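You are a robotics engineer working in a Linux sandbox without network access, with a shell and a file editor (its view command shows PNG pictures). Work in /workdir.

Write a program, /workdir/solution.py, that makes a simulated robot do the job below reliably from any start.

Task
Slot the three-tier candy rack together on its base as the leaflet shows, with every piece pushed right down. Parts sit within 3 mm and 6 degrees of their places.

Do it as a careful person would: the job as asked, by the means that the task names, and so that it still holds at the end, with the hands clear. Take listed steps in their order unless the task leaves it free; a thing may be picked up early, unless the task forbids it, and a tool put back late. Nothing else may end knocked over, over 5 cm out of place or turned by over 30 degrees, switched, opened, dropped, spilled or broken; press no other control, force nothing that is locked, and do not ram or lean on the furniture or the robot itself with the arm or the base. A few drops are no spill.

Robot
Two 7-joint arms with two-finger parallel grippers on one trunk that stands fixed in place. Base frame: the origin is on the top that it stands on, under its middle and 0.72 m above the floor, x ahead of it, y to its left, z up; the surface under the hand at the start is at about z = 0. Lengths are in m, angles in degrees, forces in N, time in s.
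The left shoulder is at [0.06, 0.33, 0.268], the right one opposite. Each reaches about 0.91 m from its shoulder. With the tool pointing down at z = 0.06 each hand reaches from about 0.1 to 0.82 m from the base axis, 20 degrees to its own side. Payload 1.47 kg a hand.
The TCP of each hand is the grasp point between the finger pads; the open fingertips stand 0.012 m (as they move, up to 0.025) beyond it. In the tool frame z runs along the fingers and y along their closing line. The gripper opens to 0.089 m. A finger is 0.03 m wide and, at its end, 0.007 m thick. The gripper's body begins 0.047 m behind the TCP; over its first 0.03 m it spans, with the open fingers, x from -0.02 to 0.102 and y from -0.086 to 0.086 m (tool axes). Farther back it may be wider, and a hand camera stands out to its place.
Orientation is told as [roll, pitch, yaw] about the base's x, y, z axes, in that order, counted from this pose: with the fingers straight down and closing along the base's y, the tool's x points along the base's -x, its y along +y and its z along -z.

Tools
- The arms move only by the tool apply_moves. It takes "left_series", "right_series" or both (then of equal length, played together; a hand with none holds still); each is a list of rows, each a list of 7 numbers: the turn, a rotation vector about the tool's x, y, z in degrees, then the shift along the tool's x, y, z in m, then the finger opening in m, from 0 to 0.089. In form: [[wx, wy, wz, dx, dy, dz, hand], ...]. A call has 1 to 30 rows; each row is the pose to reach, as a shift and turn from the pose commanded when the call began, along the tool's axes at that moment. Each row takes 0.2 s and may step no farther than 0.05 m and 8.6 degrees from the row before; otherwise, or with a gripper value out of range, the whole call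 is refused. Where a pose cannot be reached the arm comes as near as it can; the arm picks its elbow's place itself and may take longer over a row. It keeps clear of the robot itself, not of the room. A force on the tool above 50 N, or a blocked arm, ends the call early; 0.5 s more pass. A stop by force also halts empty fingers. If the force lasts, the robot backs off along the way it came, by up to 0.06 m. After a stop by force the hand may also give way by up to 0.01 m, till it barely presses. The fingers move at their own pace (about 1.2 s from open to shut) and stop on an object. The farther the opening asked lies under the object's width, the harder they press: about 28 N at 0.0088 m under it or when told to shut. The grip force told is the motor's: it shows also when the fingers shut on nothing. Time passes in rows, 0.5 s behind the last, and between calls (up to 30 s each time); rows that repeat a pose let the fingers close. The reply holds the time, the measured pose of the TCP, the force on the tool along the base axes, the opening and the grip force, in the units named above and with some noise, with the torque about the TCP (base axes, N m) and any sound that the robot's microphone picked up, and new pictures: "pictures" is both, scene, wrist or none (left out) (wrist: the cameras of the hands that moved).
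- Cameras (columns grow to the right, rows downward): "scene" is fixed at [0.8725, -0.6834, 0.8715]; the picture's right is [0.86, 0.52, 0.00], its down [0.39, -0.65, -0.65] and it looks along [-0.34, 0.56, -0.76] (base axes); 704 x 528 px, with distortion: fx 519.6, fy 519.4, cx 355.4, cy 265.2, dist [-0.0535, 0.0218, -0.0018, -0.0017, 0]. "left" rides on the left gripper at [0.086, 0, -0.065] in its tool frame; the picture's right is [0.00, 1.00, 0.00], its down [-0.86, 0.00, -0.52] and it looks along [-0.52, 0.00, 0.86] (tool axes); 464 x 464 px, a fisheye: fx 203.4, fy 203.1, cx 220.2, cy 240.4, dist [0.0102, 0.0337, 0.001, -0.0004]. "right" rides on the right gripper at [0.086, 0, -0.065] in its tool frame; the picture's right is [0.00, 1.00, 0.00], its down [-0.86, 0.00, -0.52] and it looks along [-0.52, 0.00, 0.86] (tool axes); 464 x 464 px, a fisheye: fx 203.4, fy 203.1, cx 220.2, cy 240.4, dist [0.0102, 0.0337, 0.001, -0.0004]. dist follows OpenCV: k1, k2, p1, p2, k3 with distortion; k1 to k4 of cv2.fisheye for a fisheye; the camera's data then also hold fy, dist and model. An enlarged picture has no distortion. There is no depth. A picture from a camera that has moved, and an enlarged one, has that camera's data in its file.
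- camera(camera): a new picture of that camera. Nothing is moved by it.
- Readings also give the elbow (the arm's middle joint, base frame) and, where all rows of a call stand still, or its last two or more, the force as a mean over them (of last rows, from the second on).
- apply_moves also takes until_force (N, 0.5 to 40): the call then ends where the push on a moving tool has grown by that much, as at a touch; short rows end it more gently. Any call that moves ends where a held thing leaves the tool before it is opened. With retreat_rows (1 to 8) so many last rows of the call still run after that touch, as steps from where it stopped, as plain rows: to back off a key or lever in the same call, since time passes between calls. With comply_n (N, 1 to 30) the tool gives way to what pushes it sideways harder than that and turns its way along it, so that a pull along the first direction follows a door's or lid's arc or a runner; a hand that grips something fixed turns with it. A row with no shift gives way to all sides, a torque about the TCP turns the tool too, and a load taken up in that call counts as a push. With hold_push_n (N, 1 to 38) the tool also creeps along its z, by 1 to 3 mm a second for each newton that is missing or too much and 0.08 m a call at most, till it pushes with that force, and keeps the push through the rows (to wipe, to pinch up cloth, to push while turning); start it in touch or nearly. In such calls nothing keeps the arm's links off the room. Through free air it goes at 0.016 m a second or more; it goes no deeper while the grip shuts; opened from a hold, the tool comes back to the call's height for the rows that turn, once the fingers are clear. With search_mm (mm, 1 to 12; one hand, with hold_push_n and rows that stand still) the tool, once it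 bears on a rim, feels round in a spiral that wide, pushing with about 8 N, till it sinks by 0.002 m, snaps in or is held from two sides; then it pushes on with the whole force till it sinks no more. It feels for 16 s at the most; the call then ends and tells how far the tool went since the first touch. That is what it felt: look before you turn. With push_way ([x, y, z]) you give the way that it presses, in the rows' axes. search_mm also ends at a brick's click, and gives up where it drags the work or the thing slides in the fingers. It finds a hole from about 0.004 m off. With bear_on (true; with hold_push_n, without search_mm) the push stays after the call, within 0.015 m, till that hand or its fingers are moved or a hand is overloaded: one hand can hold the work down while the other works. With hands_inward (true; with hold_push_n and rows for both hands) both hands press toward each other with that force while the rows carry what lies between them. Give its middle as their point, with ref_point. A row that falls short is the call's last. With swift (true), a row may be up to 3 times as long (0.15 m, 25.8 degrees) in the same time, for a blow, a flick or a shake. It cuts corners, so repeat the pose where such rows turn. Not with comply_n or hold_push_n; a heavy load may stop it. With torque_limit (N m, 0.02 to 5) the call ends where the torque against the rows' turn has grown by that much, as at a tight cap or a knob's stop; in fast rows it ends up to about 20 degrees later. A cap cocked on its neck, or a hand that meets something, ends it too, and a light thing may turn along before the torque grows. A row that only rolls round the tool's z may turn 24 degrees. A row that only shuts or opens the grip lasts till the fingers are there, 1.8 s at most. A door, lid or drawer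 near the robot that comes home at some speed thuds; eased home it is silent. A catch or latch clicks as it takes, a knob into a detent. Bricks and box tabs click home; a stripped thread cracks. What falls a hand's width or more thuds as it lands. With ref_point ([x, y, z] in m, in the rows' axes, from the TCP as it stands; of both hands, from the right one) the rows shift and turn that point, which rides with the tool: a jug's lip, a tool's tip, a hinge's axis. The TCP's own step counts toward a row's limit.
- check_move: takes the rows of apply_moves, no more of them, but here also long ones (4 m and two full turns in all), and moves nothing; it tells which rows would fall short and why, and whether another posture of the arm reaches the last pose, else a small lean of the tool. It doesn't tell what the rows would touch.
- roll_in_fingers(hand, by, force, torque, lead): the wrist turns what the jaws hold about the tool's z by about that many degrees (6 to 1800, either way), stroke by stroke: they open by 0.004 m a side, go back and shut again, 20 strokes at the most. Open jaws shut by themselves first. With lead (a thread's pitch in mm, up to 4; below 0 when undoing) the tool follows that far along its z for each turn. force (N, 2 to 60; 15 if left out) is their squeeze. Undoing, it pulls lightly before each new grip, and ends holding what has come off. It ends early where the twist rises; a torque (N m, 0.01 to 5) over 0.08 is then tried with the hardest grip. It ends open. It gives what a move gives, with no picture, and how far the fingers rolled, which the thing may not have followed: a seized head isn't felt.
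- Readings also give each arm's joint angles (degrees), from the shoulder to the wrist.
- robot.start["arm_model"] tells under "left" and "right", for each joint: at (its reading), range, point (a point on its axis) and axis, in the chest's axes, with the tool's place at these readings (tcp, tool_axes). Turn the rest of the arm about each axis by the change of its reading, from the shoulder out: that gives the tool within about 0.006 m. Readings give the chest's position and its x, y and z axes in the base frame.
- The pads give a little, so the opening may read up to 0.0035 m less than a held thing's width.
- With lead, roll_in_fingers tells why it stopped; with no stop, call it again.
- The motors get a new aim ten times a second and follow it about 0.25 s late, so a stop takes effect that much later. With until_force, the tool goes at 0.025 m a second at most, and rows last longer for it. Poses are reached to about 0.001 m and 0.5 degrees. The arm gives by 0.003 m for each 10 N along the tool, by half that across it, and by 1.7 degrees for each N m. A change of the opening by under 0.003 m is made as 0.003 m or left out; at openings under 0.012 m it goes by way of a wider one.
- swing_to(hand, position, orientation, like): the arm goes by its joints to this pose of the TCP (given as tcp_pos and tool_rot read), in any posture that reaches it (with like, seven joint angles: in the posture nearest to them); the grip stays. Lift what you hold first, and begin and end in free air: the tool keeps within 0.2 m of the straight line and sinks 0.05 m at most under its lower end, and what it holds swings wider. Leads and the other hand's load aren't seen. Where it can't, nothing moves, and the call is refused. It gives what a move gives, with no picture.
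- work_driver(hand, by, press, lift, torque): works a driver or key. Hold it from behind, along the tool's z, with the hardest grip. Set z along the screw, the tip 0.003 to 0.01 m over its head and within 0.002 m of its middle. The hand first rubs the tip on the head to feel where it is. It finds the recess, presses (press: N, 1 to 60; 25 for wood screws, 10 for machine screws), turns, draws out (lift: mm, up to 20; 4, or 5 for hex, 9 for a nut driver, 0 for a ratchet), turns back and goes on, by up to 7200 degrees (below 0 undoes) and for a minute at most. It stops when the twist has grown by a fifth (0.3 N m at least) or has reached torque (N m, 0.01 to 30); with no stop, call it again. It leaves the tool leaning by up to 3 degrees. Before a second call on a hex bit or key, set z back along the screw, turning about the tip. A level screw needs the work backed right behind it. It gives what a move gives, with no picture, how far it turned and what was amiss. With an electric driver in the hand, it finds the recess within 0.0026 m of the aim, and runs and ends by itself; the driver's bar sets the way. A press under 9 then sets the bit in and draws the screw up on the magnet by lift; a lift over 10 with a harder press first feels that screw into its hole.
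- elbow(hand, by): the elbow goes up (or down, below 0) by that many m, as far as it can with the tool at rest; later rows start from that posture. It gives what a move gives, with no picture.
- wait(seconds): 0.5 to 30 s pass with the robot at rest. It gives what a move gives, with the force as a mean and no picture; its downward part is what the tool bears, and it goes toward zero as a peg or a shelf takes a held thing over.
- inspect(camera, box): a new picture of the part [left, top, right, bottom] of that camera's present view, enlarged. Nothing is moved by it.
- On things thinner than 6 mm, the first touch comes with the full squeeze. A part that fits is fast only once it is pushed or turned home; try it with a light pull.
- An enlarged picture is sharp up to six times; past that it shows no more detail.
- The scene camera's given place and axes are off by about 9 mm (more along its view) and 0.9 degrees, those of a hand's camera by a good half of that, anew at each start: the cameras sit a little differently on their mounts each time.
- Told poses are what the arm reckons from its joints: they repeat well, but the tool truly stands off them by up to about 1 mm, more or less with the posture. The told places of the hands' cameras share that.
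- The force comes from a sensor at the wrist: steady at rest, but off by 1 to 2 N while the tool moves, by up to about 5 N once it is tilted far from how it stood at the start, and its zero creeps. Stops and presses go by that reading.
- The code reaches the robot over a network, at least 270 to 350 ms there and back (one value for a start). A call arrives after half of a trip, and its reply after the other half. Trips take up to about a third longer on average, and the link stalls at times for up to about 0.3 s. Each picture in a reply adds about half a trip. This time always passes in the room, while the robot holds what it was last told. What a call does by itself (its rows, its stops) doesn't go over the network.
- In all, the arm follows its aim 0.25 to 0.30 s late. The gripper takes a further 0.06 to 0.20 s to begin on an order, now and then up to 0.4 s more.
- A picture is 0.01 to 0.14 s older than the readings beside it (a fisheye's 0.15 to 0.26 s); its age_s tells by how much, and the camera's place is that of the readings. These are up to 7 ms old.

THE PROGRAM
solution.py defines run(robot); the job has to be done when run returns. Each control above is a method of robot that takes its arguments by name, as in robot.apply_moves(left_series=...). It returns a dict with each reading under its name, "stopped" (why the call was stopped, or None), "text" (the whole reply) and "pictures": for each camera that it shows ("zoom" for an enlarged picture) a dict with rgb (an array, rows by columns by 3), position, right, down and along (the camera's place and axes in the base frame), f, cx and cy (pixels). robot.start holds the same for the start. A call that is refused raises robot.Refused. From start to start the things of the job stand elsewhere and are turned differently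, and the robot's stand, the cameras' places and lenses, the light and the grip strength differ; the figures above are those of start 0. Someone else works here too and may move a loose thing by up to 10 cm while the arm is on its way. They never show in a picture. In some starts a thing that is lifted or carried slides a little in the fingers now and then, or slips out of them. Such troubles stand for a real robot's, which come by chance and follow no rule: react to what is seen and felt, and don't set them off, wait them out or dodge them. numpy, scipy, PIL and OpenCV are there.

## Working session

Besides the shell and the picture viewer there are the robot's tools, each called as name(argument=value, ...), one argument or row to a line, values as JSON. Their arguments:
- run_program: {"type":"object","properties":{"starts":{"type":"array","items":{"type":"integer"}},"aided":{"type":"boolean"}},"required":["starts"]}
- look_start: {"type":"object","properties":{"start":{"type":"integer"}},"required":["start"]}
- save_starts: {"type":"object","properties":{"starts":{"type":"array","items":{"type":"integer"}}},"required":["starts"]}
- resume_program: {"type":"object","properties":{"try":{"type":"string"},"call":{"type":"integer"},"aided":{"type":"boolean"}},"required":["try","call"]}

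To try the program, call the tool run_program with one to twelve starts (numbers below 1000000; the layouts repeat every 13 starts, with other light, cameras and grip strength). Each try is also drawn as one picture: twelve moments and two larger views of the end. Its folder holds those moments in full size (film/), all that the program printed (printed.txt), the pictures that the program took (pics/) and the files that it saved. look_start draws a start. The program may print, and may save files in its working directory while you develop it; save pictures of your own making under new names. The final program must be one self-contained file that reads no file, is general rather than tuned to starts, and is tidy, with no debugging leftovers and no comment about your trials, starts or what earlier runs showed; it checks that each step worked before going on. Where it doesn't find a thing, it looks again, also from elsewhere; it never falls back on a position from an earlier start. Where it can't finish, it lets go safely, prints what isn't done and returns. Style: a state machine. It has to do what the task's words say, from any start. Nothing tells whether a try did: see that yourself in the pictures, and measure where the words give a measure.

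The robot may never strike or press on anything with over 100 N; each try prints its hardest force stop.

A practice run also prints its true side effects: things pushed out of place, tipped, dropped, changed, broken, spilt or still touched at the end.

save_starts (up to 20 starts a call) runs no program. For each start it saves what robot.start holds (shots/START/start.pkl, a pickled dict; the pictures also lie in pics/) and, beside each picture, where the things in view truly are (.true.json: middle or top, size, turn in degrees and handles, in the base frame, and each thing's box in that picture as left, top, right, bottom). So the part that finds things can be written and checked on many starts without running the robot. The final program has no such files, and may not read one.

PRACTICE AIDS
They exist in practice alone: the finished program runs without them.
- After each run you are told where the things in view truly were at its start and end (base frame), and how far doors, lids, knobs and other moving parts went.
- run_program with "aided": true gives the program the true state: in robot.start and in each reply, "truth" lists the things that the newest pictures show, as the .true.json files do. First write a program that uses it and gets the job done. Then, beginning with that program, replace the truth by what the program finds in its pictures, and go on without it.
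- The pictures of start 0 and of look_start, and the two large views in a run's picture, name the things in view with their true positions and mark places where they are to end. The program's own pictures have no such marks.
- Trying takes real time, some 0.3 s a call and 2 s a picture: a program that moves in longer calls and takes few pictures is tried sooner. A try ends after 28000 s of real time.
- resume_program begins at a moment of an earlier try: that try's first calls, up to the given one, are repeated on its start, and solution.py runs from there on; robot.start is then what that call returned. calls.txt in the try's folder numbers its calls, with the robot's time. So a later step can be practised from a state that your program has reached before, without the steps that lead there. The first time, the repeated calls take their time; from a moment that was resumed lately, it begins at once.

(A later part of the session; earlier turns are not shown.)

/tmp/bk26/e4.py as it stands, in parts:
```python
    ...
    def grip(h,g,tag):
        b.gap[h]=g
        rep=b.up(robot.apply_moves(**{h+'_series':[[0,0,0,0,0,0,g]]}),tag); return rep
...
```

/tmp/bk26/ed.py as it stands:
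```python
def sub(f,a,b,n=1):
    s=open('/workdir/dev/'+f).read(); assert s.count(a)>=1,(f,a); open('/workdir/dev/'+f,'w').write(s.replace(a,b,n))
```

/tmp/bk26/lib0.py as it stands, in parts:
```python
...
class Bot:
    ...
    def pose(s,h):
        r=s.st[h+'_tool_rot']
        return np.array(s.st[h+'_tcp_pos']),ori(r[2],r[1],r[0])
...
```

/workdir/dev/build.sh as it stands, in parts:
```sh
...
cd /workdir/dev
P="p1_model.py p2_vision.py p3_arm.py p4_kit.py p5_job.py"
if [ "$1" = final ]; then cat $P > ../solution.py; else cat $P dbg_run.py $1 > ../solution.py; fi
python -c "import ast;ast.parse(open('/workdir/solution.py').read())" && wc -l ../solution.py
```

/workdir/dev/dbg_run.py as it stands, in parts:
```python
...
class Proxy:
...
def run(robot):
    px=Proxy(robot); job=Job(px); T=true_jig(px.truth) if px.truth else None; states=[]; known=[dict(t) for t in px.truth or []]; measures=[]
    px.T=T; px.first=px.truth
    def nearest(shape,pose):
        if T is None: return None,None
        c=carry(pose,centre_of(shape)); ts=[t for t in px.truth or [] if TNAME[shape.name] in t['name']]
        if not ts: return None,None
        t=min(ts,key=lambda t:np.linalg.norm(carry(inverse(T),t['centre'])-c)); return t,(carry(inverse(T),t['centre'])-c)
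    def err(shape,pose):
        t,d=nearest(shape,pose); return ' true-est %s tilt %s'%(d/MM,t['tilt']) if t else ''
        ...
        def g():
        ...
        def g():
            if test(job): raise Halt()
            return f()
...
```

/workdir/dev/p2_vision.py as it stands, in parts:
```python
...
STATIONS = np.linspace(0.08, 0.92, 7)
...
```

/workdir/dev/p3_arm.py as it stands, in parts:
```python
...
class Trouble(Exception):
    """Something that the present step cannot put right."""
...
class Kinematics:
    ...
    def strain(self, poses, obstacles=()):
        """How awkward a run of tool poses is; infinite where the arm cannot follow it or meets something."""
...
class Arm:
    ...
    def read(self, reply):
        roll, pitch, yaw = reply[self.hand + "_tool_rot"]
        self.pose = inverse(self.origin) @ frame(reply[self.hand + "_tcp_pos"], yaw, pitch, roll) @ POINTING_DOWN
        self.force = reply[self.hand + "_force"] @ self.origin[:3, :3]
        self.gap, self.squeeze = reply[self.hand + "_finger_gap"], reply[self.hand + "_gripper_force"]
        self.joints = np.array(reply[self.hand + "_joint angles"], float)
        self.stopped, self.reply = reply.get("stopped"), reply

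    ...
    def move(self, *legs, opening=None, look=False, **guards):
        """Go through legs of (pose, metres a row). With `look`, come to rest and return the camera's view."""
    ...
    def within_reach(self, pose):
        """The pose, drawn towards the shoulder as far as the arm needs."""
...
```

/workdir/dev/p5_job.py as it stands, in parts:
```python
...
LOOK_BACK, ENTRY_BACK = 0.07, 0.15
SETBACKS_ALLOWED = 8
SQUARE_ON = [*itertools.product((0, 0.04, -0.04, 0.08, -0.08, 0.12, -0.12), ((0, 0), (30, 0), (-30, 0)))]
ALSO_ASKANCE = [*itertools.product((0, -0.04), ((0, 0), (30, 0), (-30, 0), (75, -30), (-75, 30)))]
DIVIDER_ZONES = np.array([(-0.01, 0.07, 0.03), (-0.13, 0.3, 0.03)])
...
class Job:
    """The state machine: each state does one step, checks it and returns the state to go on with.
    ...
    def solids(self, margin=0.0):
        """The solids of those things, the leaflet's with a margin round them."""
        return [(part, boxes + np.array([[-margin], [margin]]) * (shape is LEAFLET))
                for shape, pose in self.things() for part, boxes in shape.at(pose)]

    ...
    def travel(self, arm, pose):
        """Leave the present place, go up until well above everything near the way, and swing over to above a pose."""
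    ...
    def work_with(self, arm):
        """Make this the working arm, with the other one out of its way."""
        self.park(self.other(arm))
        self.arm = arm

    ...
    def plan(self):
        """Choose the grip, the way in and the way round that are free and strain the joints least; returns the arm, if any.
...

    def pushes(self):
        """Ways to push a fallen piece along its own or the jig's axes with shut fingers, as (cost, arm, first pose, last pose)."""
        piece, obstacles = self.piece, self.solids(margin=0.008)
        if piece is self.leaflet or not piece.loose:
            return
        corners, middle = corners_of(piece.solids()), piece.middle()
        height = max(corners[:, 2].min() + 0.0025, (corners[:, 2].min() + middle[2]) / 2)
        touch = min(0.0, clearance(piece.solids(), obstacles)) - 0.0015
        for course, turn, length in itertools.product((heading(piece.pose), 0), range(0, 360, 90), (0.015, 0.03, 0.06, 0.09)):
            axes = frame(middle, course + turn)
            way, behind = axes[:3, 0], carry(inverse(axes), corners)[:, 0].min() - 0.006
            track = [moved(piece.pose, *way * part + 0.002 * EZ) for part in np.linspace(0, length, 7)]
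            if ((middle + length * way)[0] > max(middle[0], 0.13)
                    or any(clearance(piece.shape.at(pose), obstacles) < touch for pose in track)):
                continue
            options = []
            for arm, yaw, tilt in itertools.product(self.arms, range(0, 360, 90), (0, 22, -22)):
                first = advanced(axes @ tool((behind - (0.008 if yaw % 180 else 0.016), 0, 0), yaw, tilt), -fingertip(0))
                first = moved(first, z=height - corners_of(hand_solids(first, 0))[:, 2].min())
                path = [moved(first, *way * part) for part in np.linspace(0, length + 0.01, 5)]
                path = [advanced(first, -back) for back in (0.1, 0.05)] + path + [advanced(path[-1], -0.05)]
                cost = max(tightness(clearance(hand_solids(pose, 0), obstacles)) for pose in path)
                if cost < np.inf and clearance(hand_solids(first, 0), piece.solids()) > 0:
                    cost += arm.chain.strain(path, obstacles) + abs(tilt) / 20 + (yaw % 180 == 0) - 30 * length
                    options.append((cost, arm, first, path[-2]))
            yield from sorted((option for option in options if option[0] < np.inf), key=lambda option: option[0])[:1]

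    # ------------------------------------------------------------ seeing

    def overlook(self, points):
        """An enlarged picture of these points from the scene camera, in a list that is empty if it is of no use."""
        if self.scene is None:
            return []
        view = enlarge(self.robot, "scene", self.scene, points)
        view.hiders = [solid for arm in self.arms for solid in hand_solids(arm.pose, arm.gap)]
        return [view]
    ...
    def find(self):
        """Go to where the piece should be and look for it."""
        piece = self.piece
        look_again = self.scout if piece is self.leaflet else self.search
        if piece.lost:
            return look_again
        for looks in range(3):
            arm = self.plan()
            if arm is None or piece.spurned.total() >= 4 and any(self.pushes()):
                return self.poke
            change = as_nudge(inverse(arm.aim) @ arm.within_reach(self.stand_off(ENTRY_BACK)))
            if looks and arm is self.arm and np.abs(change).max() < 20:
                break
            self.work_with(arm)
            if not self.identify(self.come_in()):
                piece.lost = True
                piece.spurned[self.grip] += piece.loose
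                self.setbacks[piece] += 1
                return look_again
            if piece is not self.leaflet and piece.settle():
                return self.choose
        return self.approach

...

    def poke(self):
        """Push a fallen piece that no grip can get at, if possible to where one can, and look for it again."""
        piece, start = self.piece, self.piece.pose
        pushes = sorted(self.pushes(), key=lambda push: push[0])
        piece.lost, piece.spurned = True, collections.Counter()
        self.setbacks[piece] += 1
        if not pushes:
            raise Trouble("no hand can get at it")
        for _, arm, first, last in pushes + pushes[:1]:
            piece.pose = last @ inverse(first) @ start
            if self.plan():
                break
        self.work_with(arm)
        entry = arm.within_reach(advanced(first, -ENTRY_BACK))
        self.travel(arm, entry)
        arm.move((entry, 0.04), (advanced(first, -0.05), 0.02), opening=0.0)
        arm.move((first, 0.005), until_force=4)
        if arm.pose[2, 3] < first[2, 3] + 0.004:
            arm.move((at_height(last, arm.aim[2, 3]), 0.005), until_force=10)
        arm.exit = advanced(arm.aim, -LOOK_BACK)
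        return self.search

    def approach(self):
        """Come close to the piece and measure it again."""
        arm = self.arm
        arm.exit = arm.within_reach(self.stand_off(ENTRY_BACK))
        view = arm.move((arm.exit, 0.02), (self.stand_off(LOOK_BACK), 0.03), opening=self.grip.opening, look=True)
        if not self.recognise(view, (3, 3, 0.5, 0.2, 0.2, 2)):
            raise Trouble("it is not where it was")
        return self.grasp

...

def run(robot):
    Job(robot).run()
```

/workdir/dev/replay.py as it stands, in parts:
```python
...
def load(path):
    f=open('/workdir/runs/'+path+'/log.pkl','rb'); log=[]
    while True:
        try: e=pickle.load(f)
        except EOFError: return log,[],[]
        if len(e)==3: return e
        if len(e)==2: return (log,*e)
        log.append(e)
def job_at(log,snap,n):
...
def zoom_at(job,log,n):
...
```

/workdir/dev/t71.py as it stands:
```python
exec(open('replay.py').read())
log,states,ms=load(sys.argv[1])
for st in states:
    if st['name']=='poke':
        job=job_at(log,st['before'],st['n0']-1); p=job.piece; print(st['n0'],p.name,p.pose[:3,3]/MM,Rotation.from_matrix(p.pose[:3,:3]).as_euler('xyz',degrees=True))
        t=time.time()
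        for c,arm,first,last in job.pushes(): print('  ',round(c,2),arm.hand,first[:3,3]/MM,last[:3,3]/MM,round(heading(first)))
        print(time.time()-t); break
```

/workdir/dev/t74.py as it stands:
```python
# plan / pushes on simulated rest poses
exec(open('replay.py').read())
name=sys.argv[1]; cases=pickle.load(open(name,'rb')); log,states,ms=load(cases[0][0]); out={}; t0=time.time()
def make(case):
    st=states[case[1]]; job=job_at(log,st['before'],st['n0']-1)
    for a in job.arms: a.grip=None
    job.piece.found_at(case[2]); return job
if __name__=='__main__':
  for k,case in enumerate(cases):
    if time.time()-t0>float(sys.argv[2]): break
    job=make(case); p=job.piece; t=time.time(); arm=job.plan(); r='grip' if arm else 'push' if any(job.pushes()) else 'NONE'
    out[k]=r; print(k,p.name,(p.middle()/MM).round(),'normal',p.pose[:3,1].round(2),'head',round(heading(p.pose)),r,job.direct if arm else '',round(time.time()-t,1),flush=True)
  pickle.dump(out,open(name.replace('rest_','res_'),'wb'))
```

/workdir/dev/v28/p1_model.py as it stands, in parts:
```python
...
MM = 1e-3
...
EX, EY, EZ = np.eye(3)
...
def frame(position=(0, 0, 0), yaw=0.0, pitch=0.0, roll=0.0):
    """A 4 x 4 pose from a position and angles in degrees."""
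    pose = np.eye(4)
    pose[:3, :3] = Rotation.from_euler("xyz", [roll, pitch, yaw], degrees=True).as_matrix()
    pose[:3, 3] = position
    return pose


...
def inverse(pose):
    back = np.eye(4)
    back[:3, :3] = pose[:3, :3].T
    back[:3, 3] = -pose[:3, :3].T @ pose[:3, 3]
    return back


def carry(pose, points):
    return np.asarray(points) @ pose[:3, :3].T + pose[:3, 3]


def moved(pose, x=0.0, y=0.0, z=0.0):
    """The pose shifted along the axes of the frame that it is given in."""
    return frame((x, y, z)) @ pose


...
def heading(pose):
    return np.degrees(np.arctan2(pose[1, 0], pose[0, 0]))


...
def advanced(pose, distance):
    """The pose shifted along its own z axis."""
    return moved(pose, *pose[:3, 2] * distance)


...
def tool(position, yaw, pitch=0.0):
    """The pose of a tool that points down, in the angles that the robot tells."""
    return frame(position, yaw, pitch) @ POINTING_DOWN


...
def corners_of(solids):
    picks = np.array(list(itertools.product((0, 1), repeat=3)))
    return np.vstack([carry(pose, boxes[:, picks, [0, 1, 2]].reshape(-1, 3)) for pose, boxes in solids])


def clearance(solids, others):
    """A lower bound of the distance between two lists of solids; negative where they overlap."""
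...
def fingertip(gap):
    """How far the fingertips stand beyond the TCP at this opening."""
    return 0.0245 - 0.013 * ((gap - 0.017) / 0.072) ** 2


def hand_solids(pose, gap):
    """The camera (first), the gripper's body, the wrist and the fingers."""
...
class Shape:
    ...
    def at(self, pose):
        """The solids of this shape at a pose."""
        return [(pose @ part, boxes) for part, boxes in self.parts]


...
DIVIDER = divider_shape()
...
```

```bash
cd /workdir/dev; head -c 1500 y3.py; echo; echo ---; cat x5.py; grep -h " push " /tmp/a.txt /tmp/b.txt | cut -c1-100
```

```text
def first_hit(eye, points, hiders, slack=0.3 * MM):
    first = np.full(len(points), np.inf)
    for pose, boxes in hiders:
        back = inverse(pose)
        origin = carry(back, eye)
        rays = carry(back, points) - origin
        rays[np.abs(rays) < 1e-9] = 1e-9
        a = (boxes[:, None, 0] + slack - origin) / rays
        b = (boxes[:, None, 1] - slack - origin) / rays
        enter, leave = np.minimum(a, b).max(2), np.maximum(a, b).min(2)
        first = np.minimum(first, np.where((enter < leave) & (leave > 0), enter, np.inf).min(0))
    return first
def depth_map(view,solids):
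    rays = view.rays(pixel_grid(view.image))
    coarse = rays[1::3,1::3]
    depth = first_hit(view.pose[:3,3], carry(view.pose, coarse.reshape(-1,3)), solids+view.hiders, 0).reshape(coarse.shape[:2])
    depth = np.clip(depth,0.01,9).astype(np.float32)
    depth = view.sample((pixel_grid(view.image)-1)/3, depth)
    view.surface = carry(view.pose, rays*depth)
    view.depth=np.dstack([cv2.dilate(depth, np.ones((7,7))), view.novel])
def flatten(views):
    for v in views:
        total,count=0,0
        for o in views:
            if o is not v:
                pts=carry(inverse(o.pose),v.surface); px=o.project(pts)
                shown=(o.inside(px)&(pts[...,2]<o.sample(px,o.depth)[...,0]+2*MM))[...,None]
                total=total+shown*edge_tensor(o.sample(px),thin=True); count=count+shown
        v.tensor,v.slopes=(v.tensor-v.novel*v.changed*total/np.maximum(count,1)).astype(np.floa
---
drops(lambda rng,job:{p.name:int(rng.integers(10,34)) for p in job.pieces if rng.random()<(0.25 if p.shape is SIDE else 0.4 if p.shape is HEADER else 0.25)})
LOUD[:]=[]
QUIET.append(1)

LOUD[:]=['poke']
def force(job,px):
    if seed_of(px) in [130566706, 109002683, 133547234, 125657834, 134689368, 148483720]: return
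    f=job.find; seen=set()
    def g():
        p=job.piece
        if p.loose and not p.lost and p is not job.leaflet and p.name not in seen and abs(p.pose[2,2])<0.9:
            seen.add(p.name)
            if any(job.pushes()): return job.poke
        return f()
    job.find=g
SETUP.append(force)
20 divider 2 [65. 49. 62.] normal [-0.  0.  1.] head 65 push  2.9
29 divider 4 [-0. 44. 87.] normal [0. 0. 1.] head -60 push  2.6
63 divider 3 [ -1. -49.  87.] normal [0. 0. 1.] head -47 push  2.9
75 divider 3 [ -0. -30.  87.] normal [-0.  0.  1.] head 51 push  1.3
81 divider 3 [  1. -12.  87.] normal [-0.  0. -1.] head 37 push  1.9
92 divider 2 [64. 22. 62.] normal [-0.  0.  1.] head -60 push  2.4
98 divider 3 [-4. 23. 87.] normal [-0. -0.  1.] head 120 push  2.2
102 divider 1 [-133.  144.  -12.] normal [0. 0. 1.] head -37 push  4.0
108 divider 2 [59. 40. 62.] normal [-0.  0. -1.] head 73 push  3.0
114 divider 4 [-2. 37. 87.] normal [-0.  0. -1.] head 64 push  1.9
121 divider 1 [ 56. -34.  62.] normal [0. 0. 1.] head -106 push  3.9
125 divider 1 [-2. 18. 87.] normal [0. 0. 1.] head -65 push  2.4
133 divider 4 [ 2. 49. 87.] normal [-0.  0. -1.] head -66 push  1.7
139 divider 1 [62.  1. 62.] normal [-0. -0. -1.] head -147 push  1.6
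147 divider 3 [ -3. -36.  87.] normal [-0.  0.  1.] head 45 push  1.3
148 divider 2 [52. 52. 81.] normal [-0.79 -0.11 -0.61] head 8 push  44.4
150 divider 1 [-1. 40. 87.] normal [0. 0. 1.] head -36 push  1.3
153 divider 2 [59. 51. 62.] normal [ 0.  0. -1.] head 61 push  2.1
8 divider 2 [60. 53. 62.] normal [-0.  0. -1.] head 47 push  1.4
23 divider 1 [-62.  49. 112.] normal [ 0. -0.  1.] head -150 push  1.7
30 divider 3 [-196.  267.  -26.] normal [-0. -0. -1.] head 37 push  8.4
32 divider 5 [-61.  -1. 112.] normal [0. 0. 1.] head -38 push  1.7
34 divider 1 [ 63. -30.  62.] normal [ 0.  0. -1.] head 66 push  2.2
44 divider 2 [58. 22. 62.] normal [ 0. -0. -1.] head 69 push  5.1
52 divider 3 [  1. -26.  87.] normal [-0. -0. -1.] head -40 push  1.6
62 divider 2 [60. 50. 62.] normal [-0. -0. -1.] head -66 push  2.0
69 divider 2 [67. 50. 62.] normal [0. 0. 1.] head 109 push  2.1
70 divider 1 [-2. 47. 87.] normal [-0. -0.  1.] head -52 push  1.4
79 divider 1 [-1. 19. 87.] normal [0. 0. 1.] head -44 push  1.2
85 divider 3 [ 1.  0. 87.] normal [-0. -0.  1.] head 136 push  1.3
92 divider 1 [ 68. -34.  62.] normal [ 0. -0.  1.] head -115 push  1.7
93 divider 1 [ 0. 13. 87.] normal [ 0.  0. -1.] head -32 push  1.3
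121 divider 1 [ 63. -33.  62.] normal [-0.  0. -1.] head 41 push  1.6
```

```bash
cd /workdir/dev; python - <<'E'
exec(open('ed.py').read())
s=open('p5_job.py').read()
a=s.index('    def pushes(self):'); b=s.index('    # ------------------------------------------------------------ seeing')
new='''    def slides(self, obstacles):
        """Ways in which the piece is free to slide, as (course, length, twist); a divider may turn square to the jig."""
        piece, middle = self.piece, self.piece.middle()
        touch, askew = min(0.0, clearance(piece.solids(), obstacles)) - 0.0015, heading(piece.pose) % 90
        twists = (0, -askew, 90 - askew) if piece.shape is DIVIDER else (0,)
        for course, turn, length, twist in itertools.product((0, askew), range(0, 360, 90), SLIDE_LENGTHS, twists):
            shift = length * frame(yaw=course + turn)[:3, 0]
            track = (frame(middle + part * shift + 0.002 * EZ, part * twist) @ frame(-middle) @ piece.pose for part in STATIONS + 0.08)
            if (not (course and twist) and (middle + shift)[0] <= max(middle[0], 0.13)
                    and all(clearance(piece.shape.at(pose), obstacles) > touch - 0.002 * bool(twist) for pose in track)):
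                yield course + turn, length, twist

    def pokes(self):
        """Ways to slide a fallen piece with shut fingers, on top of it or from behind, as (cost, arm, first pose, last pose)."""
        piece, obstacles = self.piece, self.solids(margin=0.008)
        corners, middle = corners_of(piece.solids()), piece.middle()
        low = max(corners[:, 2].min() + 0.0025, (corners[:, 2].min() + middle[2]) / 2)
        for course, length, twist in self.slides(obstacles) if piece.loose and piece is not self.leaflet else ():
            axes, options = frame(middle, course), []
            behind = carry(inverse(axes), corners)[:, 0].min() - 0.006
            for pushing, yaw, tilt in itertools.product((0, 1)[:1 + (not twist)], range(0, 360, 90), (0, 22, -22, 45, -45)):
                first = advanced(axes @ tool((pushing * (behind - (0.008 if yaw % 180 else 0.016)), 0, 0), yaw, tilt), -fingertip(0))
                first = moved(first, z=(low if pushing else middle[2]) - corners_of(hand_solids(first, 0))[:, 2].min())
                path = [axes @ frame((part * (length + 0.01 * pushing), 0, 0), part * twist) @ inverse(axes) @ first
                        for part in np.linspace(0, 1, 5)]
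                path = [advanced(first, -0.1), advanced(first, -0.05), *path, advanced(path[-1], -0.05)]
                if (clearance(hand_solids(moved(first, z=0.012 * (not pushing)), 0), piece.solids()) > 0
                        and all(clearance(hand_solids(pose, 0), obstacles) > 0.5 * MM for pose in path)):
                    options += [(arm.chain.strain(path, obstacles) + abs(tilt) / 20 + abs(twist) / 60 - 10 * length, arm, first, path[-2])
                                for arm in self.arms]
            yield from sorted((option for option in options if option[0] < np.inf), key=lambda option: option[0])[:1]

'''
s=s[:a]+new+s[b:]
s=s.replace("any(self.pushes())","any(self.pokes())")
a=s.index('    def poke(self):'); b=s.index('    def approach(self):')
new='''    def poke(self):
        """Slide a fallen piece that no grip can get at, if possible to where one can, and look for it again."""
        piece, start = self.piece, self.piece.pose
        pokes = sorted(self.pokes(), key=lambda poke: poke[0])
        piece.lost, piece.spurned = True, collections.Counter()
        self.setbacks[piece] += 1
        if not pokes:
            raise Trouble("no hand can get at it")
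        for _, arm, first, last in pokes + pokes[:1]:
            piece.pose = last @ inverse(first) @ start
            if self.plan():
                break
        self.work_with(arm)
        entry = arm.within_reach(advanced(first, -ENTRY_BACK))
        self.travel(arm, entry)
        arm.move((entry, 0.04), (advanced(first, -0.05), 0.02), opening=0.0)
        arm.move((first, 0.005), until_force=4)
        if arm.pose[2, 3] < first[2, 3] + 0.012:
            guard = {"hold_push_n": 5} if arm.stopped else {"until_force": 10}
            arm.move((moved(last, *(arm.aim - first)[:3, 3]), 0.003), **guard)
        arm.aim = arm.pose
        arm.exit = advanced(arm.aim, -LOOK_BACK)
        return self.search

'''
s=s[:a]+new+s[b:]
s=s.replace("SETBACKS_ALLOWED = 8\n","SETBACKS_ALLOWED = 8\nSLIDE_LENGTHS = (0.015, 0.03, 0.06, 0.09)\n")
open('p5_job.py','w').write(s)
# resume harness
sub('dbg_run.py',"    px=Proxy(robot); job=Job(px); T=","    px=Proxy(robot); job=resumed(px) if RESUME else Job(px); T=")
sub('dbg_run.py',"def run(robot):\n",'''RESUME=[]
def resumed(px):
    src=open('/workdir/dev/replay.py').read().split('\\n',2)[2]; exec(src,globals())
    run_,n=RESUME[0](px) if callable(RESUME[0]) else RESUME[:2]
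    log,states,ms=load(run_); st=[s for s in states if s['n0']==n][-1]; job=job_at(log,st['before'],n-1)
    for m in [s for s in states if s['name']=='memorise' and s['n0']<n]:
        j=job_at(log,m,m['n0']); job.memory=[zoom_at(j,log,k) for k in range(m['n0'],m['n1']) if log[k][0]=='inspect']
    for a in job.arms:
        a.read([l[3] for l in log[:n] if a.hand+'_tcp_pos' in l[3]][-1]); a.aim=a.pose; a.robot=px; a.calibrated=True
        a.opening=[l[2][a.hand+'_series'][-1][6] for l in log[:n] if a.hand+'_series' in l[2]][-1]
        if a.grip: a.grip=min(job.piece.kind.grips,key=lambda g:np.abs(g.pose-a.grip.pose).max()+abs(g.opening-a.grip.opening))
    px.start={k:v for k,v in log[0][3].items() if k!='truth'}; px.truth=log[0][3].get('truth'); job.robot=px; job.views=[]
    job.survey=lambda: getattr(job,st['name']); del log
    return job
def run(robot):
''')
E
sed -i 's/job.pushes()/job.pokes()/' t71.py t74.py x5.py; python t71.py 028_start128;  python t71.py 031_start152
```

```text
486 divider 4 [ 5.17 22.31 87.46] [-90.27  -0.08 147.56]
   -0.15 left [  0.34  14.71 111.19] [  0.34  29.71 111.19] -90
   0.81 left [  0.34  14.71 111.19] [  0.34  29.71 111.19] 0
   0.39 left [  0.34  14.71 111.19] [  0.34  29.71 111.19] -90
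   -0.3 left [  0.34  14.71 111.19] [  0.34  44.71 111.19] -90
   0.66 left [  0.34  14.71 111.19] [  0.34  44.71 111.19] 0
   0.24 left [  0.34  14.71 111.19] [  0.34  44.71 111.19] -90
   -0.6 left [  0.34  14.71 111.19] [  0.34  74.71 111.19] -90
   -0.06 left [  0.34  14.71 111.19] [  0.34  74.71 111.19] -90
   -0.15 right [  0.34  14.71 111.19] [  0.34  -0.29 111.19] 90
   0.81 right [  0.34  14.71 111.19] [  0.34  -0.29 111.19] 90
   0.39 right [  0.34  14.71 111.19] [  0.34  -0.29 111.19] 90
   1.34 right [  9.25  14.71 115.45] [  7.86 -10.51 115.45] 0
11.934657335281372
426 divider 3 [-63.7  114.34  12.9 ] [  -9.79   27.7  -174.74]
3.4213218688964844
```

```bash
cd /workdir/dev; ls; wc -l p*.py; cat build.sh; cat dbg_run.py
```

```text
build.sh
cal8.pkl
cases
dbg.py
dbg_run.py
dcases
e1.py
e2.py
e3.py
e4.py
e5.py
e6.py
e7.py
ed.py
kin0.py
leaf_true.pkl
lib0.py
lib1.py
mkcases.py
mkd.py
old
p1_model.py
p2_vision.py
p3_arm.py
p4_kit.py
p5_job.py
replay.py
res_031_start142_1.pkl
res_031_start145_2.pkl
rest_031_start142_1.pkl
rest_031_start145_2.pkl
t1.py
t10.py
t11.py
t12.py
t13.py
t14.py
t15.py
t16.py
t17.py
t18.py
t2.py
t20.py
t21.py
t22.py
t23.py
t24.py
t25.py
t26.py
t27.py
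t28.py
t29.py
t3.py
t30.py
t31.py
t32.py
t33.py
t34.py
t35.py
t36.py
t37.py
t38.py
t39.py
t4.py
t40.py
t41.py
t42.py
t43.py
t44.py
t45.py
t45old.py
t46.py
t47.py
t48.py
t49.py
t5.py
t50.py
t51.py
t52.py
t53.py
t54.py
t55.py
t56.py
t57.py
t58.py
t59.py
t6.py
t60.py
t61.py
t62.py
t63.py
t64.py
t65.py
t66.py
t67.py
t68.py
t69.py
t7.py
t70.py
t71.py
t72.py
t73.py
t74.py
t8.py
t9.py
v18
v22
v24
v27
v28
vis0.py
x1.py
x2.py
x3.py
x4.py
x5.py
x6.py
x7.py
y1.py
y2.py
y3.py
   370 p1_model.py
   516 p2_vision.py
   253 p3_arm.py
   164 p4_kit.py
   797 p5_job.py
  2100 total
#!/bin/bash
cd /workdir/dev
P="p1_model.py p2_vision.py p3_arm.py p4_kit.py p5_job.py"
if [ "$1" = final ]; then cat $P > ../solution.py; else cat $P dbg_run.py $1 > ../solution.py; fi
python -c "import ast;ast.parse(open('/workdir/solution.py').read())" && wc -l ../solution.py


# ======== debugging wrapper (not part of the final program)
import pickle, time, traceback, sys
np.set_printoptions(precision=1,suppress=True,linewidth=200)
QUIET=[]; NOTES=[]; HOOK=[None]; DROP=[None]; SETUP=[]; print_=print
class Halt(Exception): pass
def note(*a,loud=False):
    t=' '.join(str(x) for x in a); NOTES.append(t)
    if loud: print_(t)
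def print(*a,**k): note(*a,loud=True)
class Proxy:
    def __init__(s,robot):
        s._r=robot; s.Refused=robot.Refused; s.log=[]; s.truth=robot.start.get('truth'); s.clock=0; s.tag=''
        s.start={k:v for k,v in robot.start.items() if k!='truth'}; s.file=open('log.pkl','wb'); s.keep(('start','',{},dict(robot.start)))
    def keep(s,entry): pickle.dump(entry,s.file); s.file.flush(); s.log.append(None)
    def __getattr__(s,name):
        def call(**kw):
            if DROP[0] and name=='apply_moves':
                rep=DROP[0](kw)
                if rep: return rep
            return s.raw(name,**kw)
        return call
    def raw(s,name,**kw):
        try: rep=getattr(s._r,name)(**kw)
        except s.Refused as e: note('   REFUSED',name,s.tag,str(e)[:200],loud=True); raise
        s.keep((name,s.tag,kw,dict(rep))); s.truth=rep.get('truth',s.truth); s.clock=rep.get('clock',s.clock)
        odd=[l for l in rep['text'].split('\n') if any(w in l for w in('sound','heard','out of reach','thud','microphone','left the tool','short by'))]
        if odd and name!='check_move': note('   TEXT',len(s.log)-1,s.tag,odd[0][:150],loud='left the tool' in odd[0])
        if HOOK[0]: HOOK[0]()
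        return {k:v for k,v in rep.items() if k!='truth'}
def true_jig(truth):
    b=[t for t in truth if t['name'] in('candy rack base','stepped rack side','rack lip','slotted rack shelf')][0]; psi=round((b['yaw']-90)/45)*45
    return frame((0.535,-0.055,0.029)) if psi==0 else frame((0.4812,0.0066,0.029),psi)
TNAME={'side':'side','two-slot shelf':'shelf','one-slot shelf':'shelf','lip':'lip','header':'header','divider':'divider','leaflet':'leaflet'}
def centre_of(shape): return np.array({'side':(0,0,55),'lip':(0,0,37.5),'header':(0,0,56),'divider':(0,0,9),'leaflet':(0,17.6,9.9)}.get(shape.name,(0,0,-4.5)))*MM
RESUME=[]
def resumed(px):
    src=open('/workdir/dev/replay.py').read().split('\n',2)[2]; exec(src,globals())
    run_,n=RESUME[0](px) if callable(RESUME[0]) else RESUME[:2]
    log,states,ms=load(run_); st=[s for s in states if s['n0']==n][-1]; job=job_at(log,st['before'],n-1)
    for m in [s for s in states if s['name']=='memorise' and s['n0']<n]:
        j=job_at(log,m,m['n0']); job.memory=[zoom_at(j,log,k) for k in range(m['n0'],m['n1']) if log[k][0]=='inspect']
    for a in job.arms:
        a.read([l[3] for l in log[:n] if a.hand+'_tcp_pos' in l[3]][-1]); a.aim=a.pose; a.robot=px; a.calibrated=True
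        a.opening=[l[2][a.hand+'_series'][-1][6] for l in log[:n] if a.hand+'_series' in l[2]][-1]
        if a.grip: a.grip=min(job.piece.kind.grips,key=lambda g:np.abs(g.pose-a.grip.pose).max()+abs(g.opening-a.grip.opening))
    px.start={k:v for k,v in log[0][3].items() if k!='truth'}; px.truth=log[0][3].get('truth'); job.robot=px; job.views=[]
    job.survey=lambda: getattr(job,st['name']); del log
    return job
def run(robot):
    px=Proxy(robot); job=resumed(px) if RESUME else Job(px); T=true_jig(px.truth) if px.truth else None; states=[]; known=[dict(t) for t in px.truth or []]; measures=[]
    px.T=T; px.first=px.truth
    def nearest(shape,pose):
        if T is None: return None,None
        c=carry(pose,centre_of(shape)); ts=[t for t in px.truth or [] if TNAME[shape.name] in t['name']]
        if not ts: return None,None
        t=min(ts,key=lambda t:np.linalg.norm(carry(inverse(T),t['centre'])-c)); return t,(carry(inverse(T),t['centre'])-c)
    def err(shape,pose):
        t,d=nearest(shape,pose); return ' true-est %s tilt %s'%(d/MM,t['tilt']) if t else ''
    def hook():
        st=px.tag.split(' ')[0]
        if px.truth and not QUIET and st in('find','approach','calibrate','survey','register','grasp','search','scout','inspect') and not any(a.grip for a in job.arms):
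            for t in px.truth:
                ks=[k for k in known if k['name']==t['name']]; d=min([np.linalg.norm(np.array(k['centre'])-t['centre']) for k in ks] or [0])
                done=any(q.done and TNAME[q.shape.name] in t['name'] and np.linalg.norm(carry(T@q.goal,centre_of(q.shape))-t['centre'])<0.0025 for q in job.pieces)
                if d>0.003 and not done and 'drawer' not in t['name']: note('   MOVED',len(px.log)-1,px.tag,t['name'],'to',carry(inverse(T),t['centre'])/MM,round(t['yaw']-heading(T)),t['tilt'],'by',round(d*1000),loud=True)
                if d>0.003 or not ks: known.append(dict(t))
    HOOK[0]=hook
    def gr(g): return None if g is None else (g.pose,g.ways,g.width/MM,(g.opening-g.width)/2/MM,g.cost,g.final,g.flush)
    def snapshot():
        p,a=job.piece,job.arm
        return dict(piece=(job.pieces+[job.leaflet]).index(p) if p else None,hand=a.hand if a else None,drift=job.drift,grip=gr(job.grip),scene=job.scene and job.scene.pose,
                    holds={x.hand:(gr(x.grip),x.slip.copy()) for x in job.arms},leaf=(job.leaflet.pose,job.leaflet.lost,job.leaflet.goal,job.leaflet_home),way=job.way,direct=job.direct,
                    loose=[q.loose for q in job.pieces],lost=[q.lost for q in job.pieces],
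                    poses=[q.pose for q in job.pieces],goals=[q.goal for q in job.pieces],done=[q.done for q in job.pieces],cal={x.hand:(x.mount,x.origin) for x in job.arms})
    def angles(p): return Rotation.from_matrix(p[:3,:3]).as_euler('xyz',degrees=True).round()
    def wrapstate(name):
        f=getattr(job,name)
        def g():
            px.tag=name+' '+(job.piece.name if job.piece else ''); n0=len(px.log); t0=time.process_time(); before=snapshot()
            try: return f()
            finally:
                p,a=job.piece,job.arm; msg=''
                if a is not None:
                    if name=='calibrate': msg='%s mount %s'%(a.hand,as_nudge(inverse(CAMERA_MOUNT)@a.mount).round(2).tolist())+(' jig err %s'%as_nudge(inverse(T)@a.origin).round(2).tolist() if T is not None else '')
                    elif name=='scout': msg='leaflet '+('%s %s'%(job.leaflet.pose[:3,3]/MM,angles(job.leaflet.pose))+err(LEAFLET,job.leaflet.pose) if not job.leaflet.lost else 'NONE')
                    elif p is not None and name in('find','approach','search','hand_over','put_down','poke'):
                        g_=job.grip; msg='%s %s %s %s'%(a.hand[0],p.pose[:3,3]/MM,angles(p.pose),'LOST' if p.lost else 'loose'*bool(p.loose))+err(p.shape,p.pose)
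                        if g_ in p.kind.grips and name!='search': msg+=' grip %d w%d %s'%(p.kind.grips.index(g_),g_.width/MM,'direct' if job.direct else 'INDIRECT')
                    elif p is not None and a.grip: msg='at %s F %s'%(as_nudge(inverse(p.goal)@job.drift@a.pose@a.hold),a.force)+err(p.shape,job.drift@a.pose@a.hold)
                    elif p is not None and name=='release': msg=err(p.shape,p.goal)
                note(n0,px.tag,px.clock,msg,'cpu %.1f'%(time.process_time()-t0),loud=name in LOUD)
                states.append(dict(name=name,n0=n0,n1=len(px.log),before=before,**snapshot()))
        setattr(job,name,g)
    for f in SETUP: f(job,px)
    for n in STATES:
        if hasattr(job,n): wrapstate(n)
    m0=job.measure
    def measure(*a,**k):
        measures.append(dict(n=len(px.log)-1,**snapshot())); r=m0(*a,**k)
        note('      measure',len(px.log)-1,'slip',job.arm.slip,'drift',as_nudge(inverse(job.arm.pose)@job.drift@job.arm.pose),'q %.2f'%r); return r
    job.measure=measure
    p0=job.placed
    def placed(views,*a):
        out=[]
        for v in views:
            out+=p0([v],*a); f_,x_,s_=job.last_placed; note('      placed f%d'%f_,x_.round(2).tolist(),'sup %.2f'%s_)
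        return out
    job.placed=placed
    f0=job.follow_board
    def follow():
        o=job.arms[0].origin; r=f0()
        if r:
            d=inverse(o)@job.arms[0].origin; note('   BOARD',len(px.log)-1,as_nudge(d),loud=True)
            if T is not None: T[:]=T@d
        return r
    job.follow_board=follow
    M0=Match.__init__
    def minit(s,*a,**k):
        M0(s,*a,**k)
        if px.tag.split(' ')[0] not in('survey','calibrate','search','register','scout'): note('      match',s.shape.name,s.change,'err',s.errors,'sup %.2f slots %.2f seen %.2f'%(s.support,s.slots,s.seen))
    Match.__init__=minit
    try: job.run()
    except Halt as e: note('halt',e,loud=True)
    except Exception: note(traceback.format_exc(),loud=True)
    finally:
        Match.__init__=M0
        if T is not None and all(p.done for p in job.pieces):
            es=[nearest(p.shape,p.goal) for p in job.pieces]
            note('TRUE worst %.1f mm, tilt %s, clock %d'%(max(np.abs(d).max()/MM if t else 99 for t,d in es),max(t['tilt'] if t else 99 for t,d in es),px.clock),loud=True)
        px.keep((states,measures)); px.file.close(); open('notes.txt','w').write('\n'.join(NOTES)+'\n')
STATES='survey calibrate scout register choose memorise find search approach grasp lift hand_over put_down transport align insert release recover shift poke inspect finish'.split()
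LOUD=['search','hand_over','put_down']
def seed_of(px): return int(px.start['pictures']['scene']['rgb'].astype(np.int64).sum())
def drops(choose):
    """choose(rng,job) -> {piece name: rows of carrying after which the fingers are opened}"""
    def setup(job,px):
        plan=choose(np.random.default_rng(seed_of(px)),job)
        def hook(kw):
            p=job.piece
            if p is None or p.name not in plan or px.tag.split(' ')[0] not in('lift','transport','align') or not job.arm.grip: return None
            key=job.arm.hand+'_series'; rows=kw.get(key)
            if rows is None: return None
            if plan[p.name]>=len(rows): plan[p.name]-=len(rows); return None
            k=plan.pop(p.name); shut=rows[0][6]
            px.raw('apply_moves',**{key:[r if i<k else r[:6]+[job.arm.grip.width+0.014] for i,r in enumerate(rows[:k+4])]},pictures='none')
            rep=px.raw('apply_moves',**{key:[[0]*6+[shut]]},pictures='none'); rep['stopped']='dropped on purpose'
            note('   DROP',len(px.log)-1,px.tag,'tool at',carry(inverse(job.arm.origin),rep[job.arm.hand+'_tcp_pos'])/MM,loud=True)
            return rep
        DROP[0]=hook
    SETUP.append(setup)
def halt_when(test):
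    def setup(job,px):
        f=job.choose
        def g():
            if test(job): raise Halt()
            return f()
        job.choose=g
    SETUP.append(setup)
```

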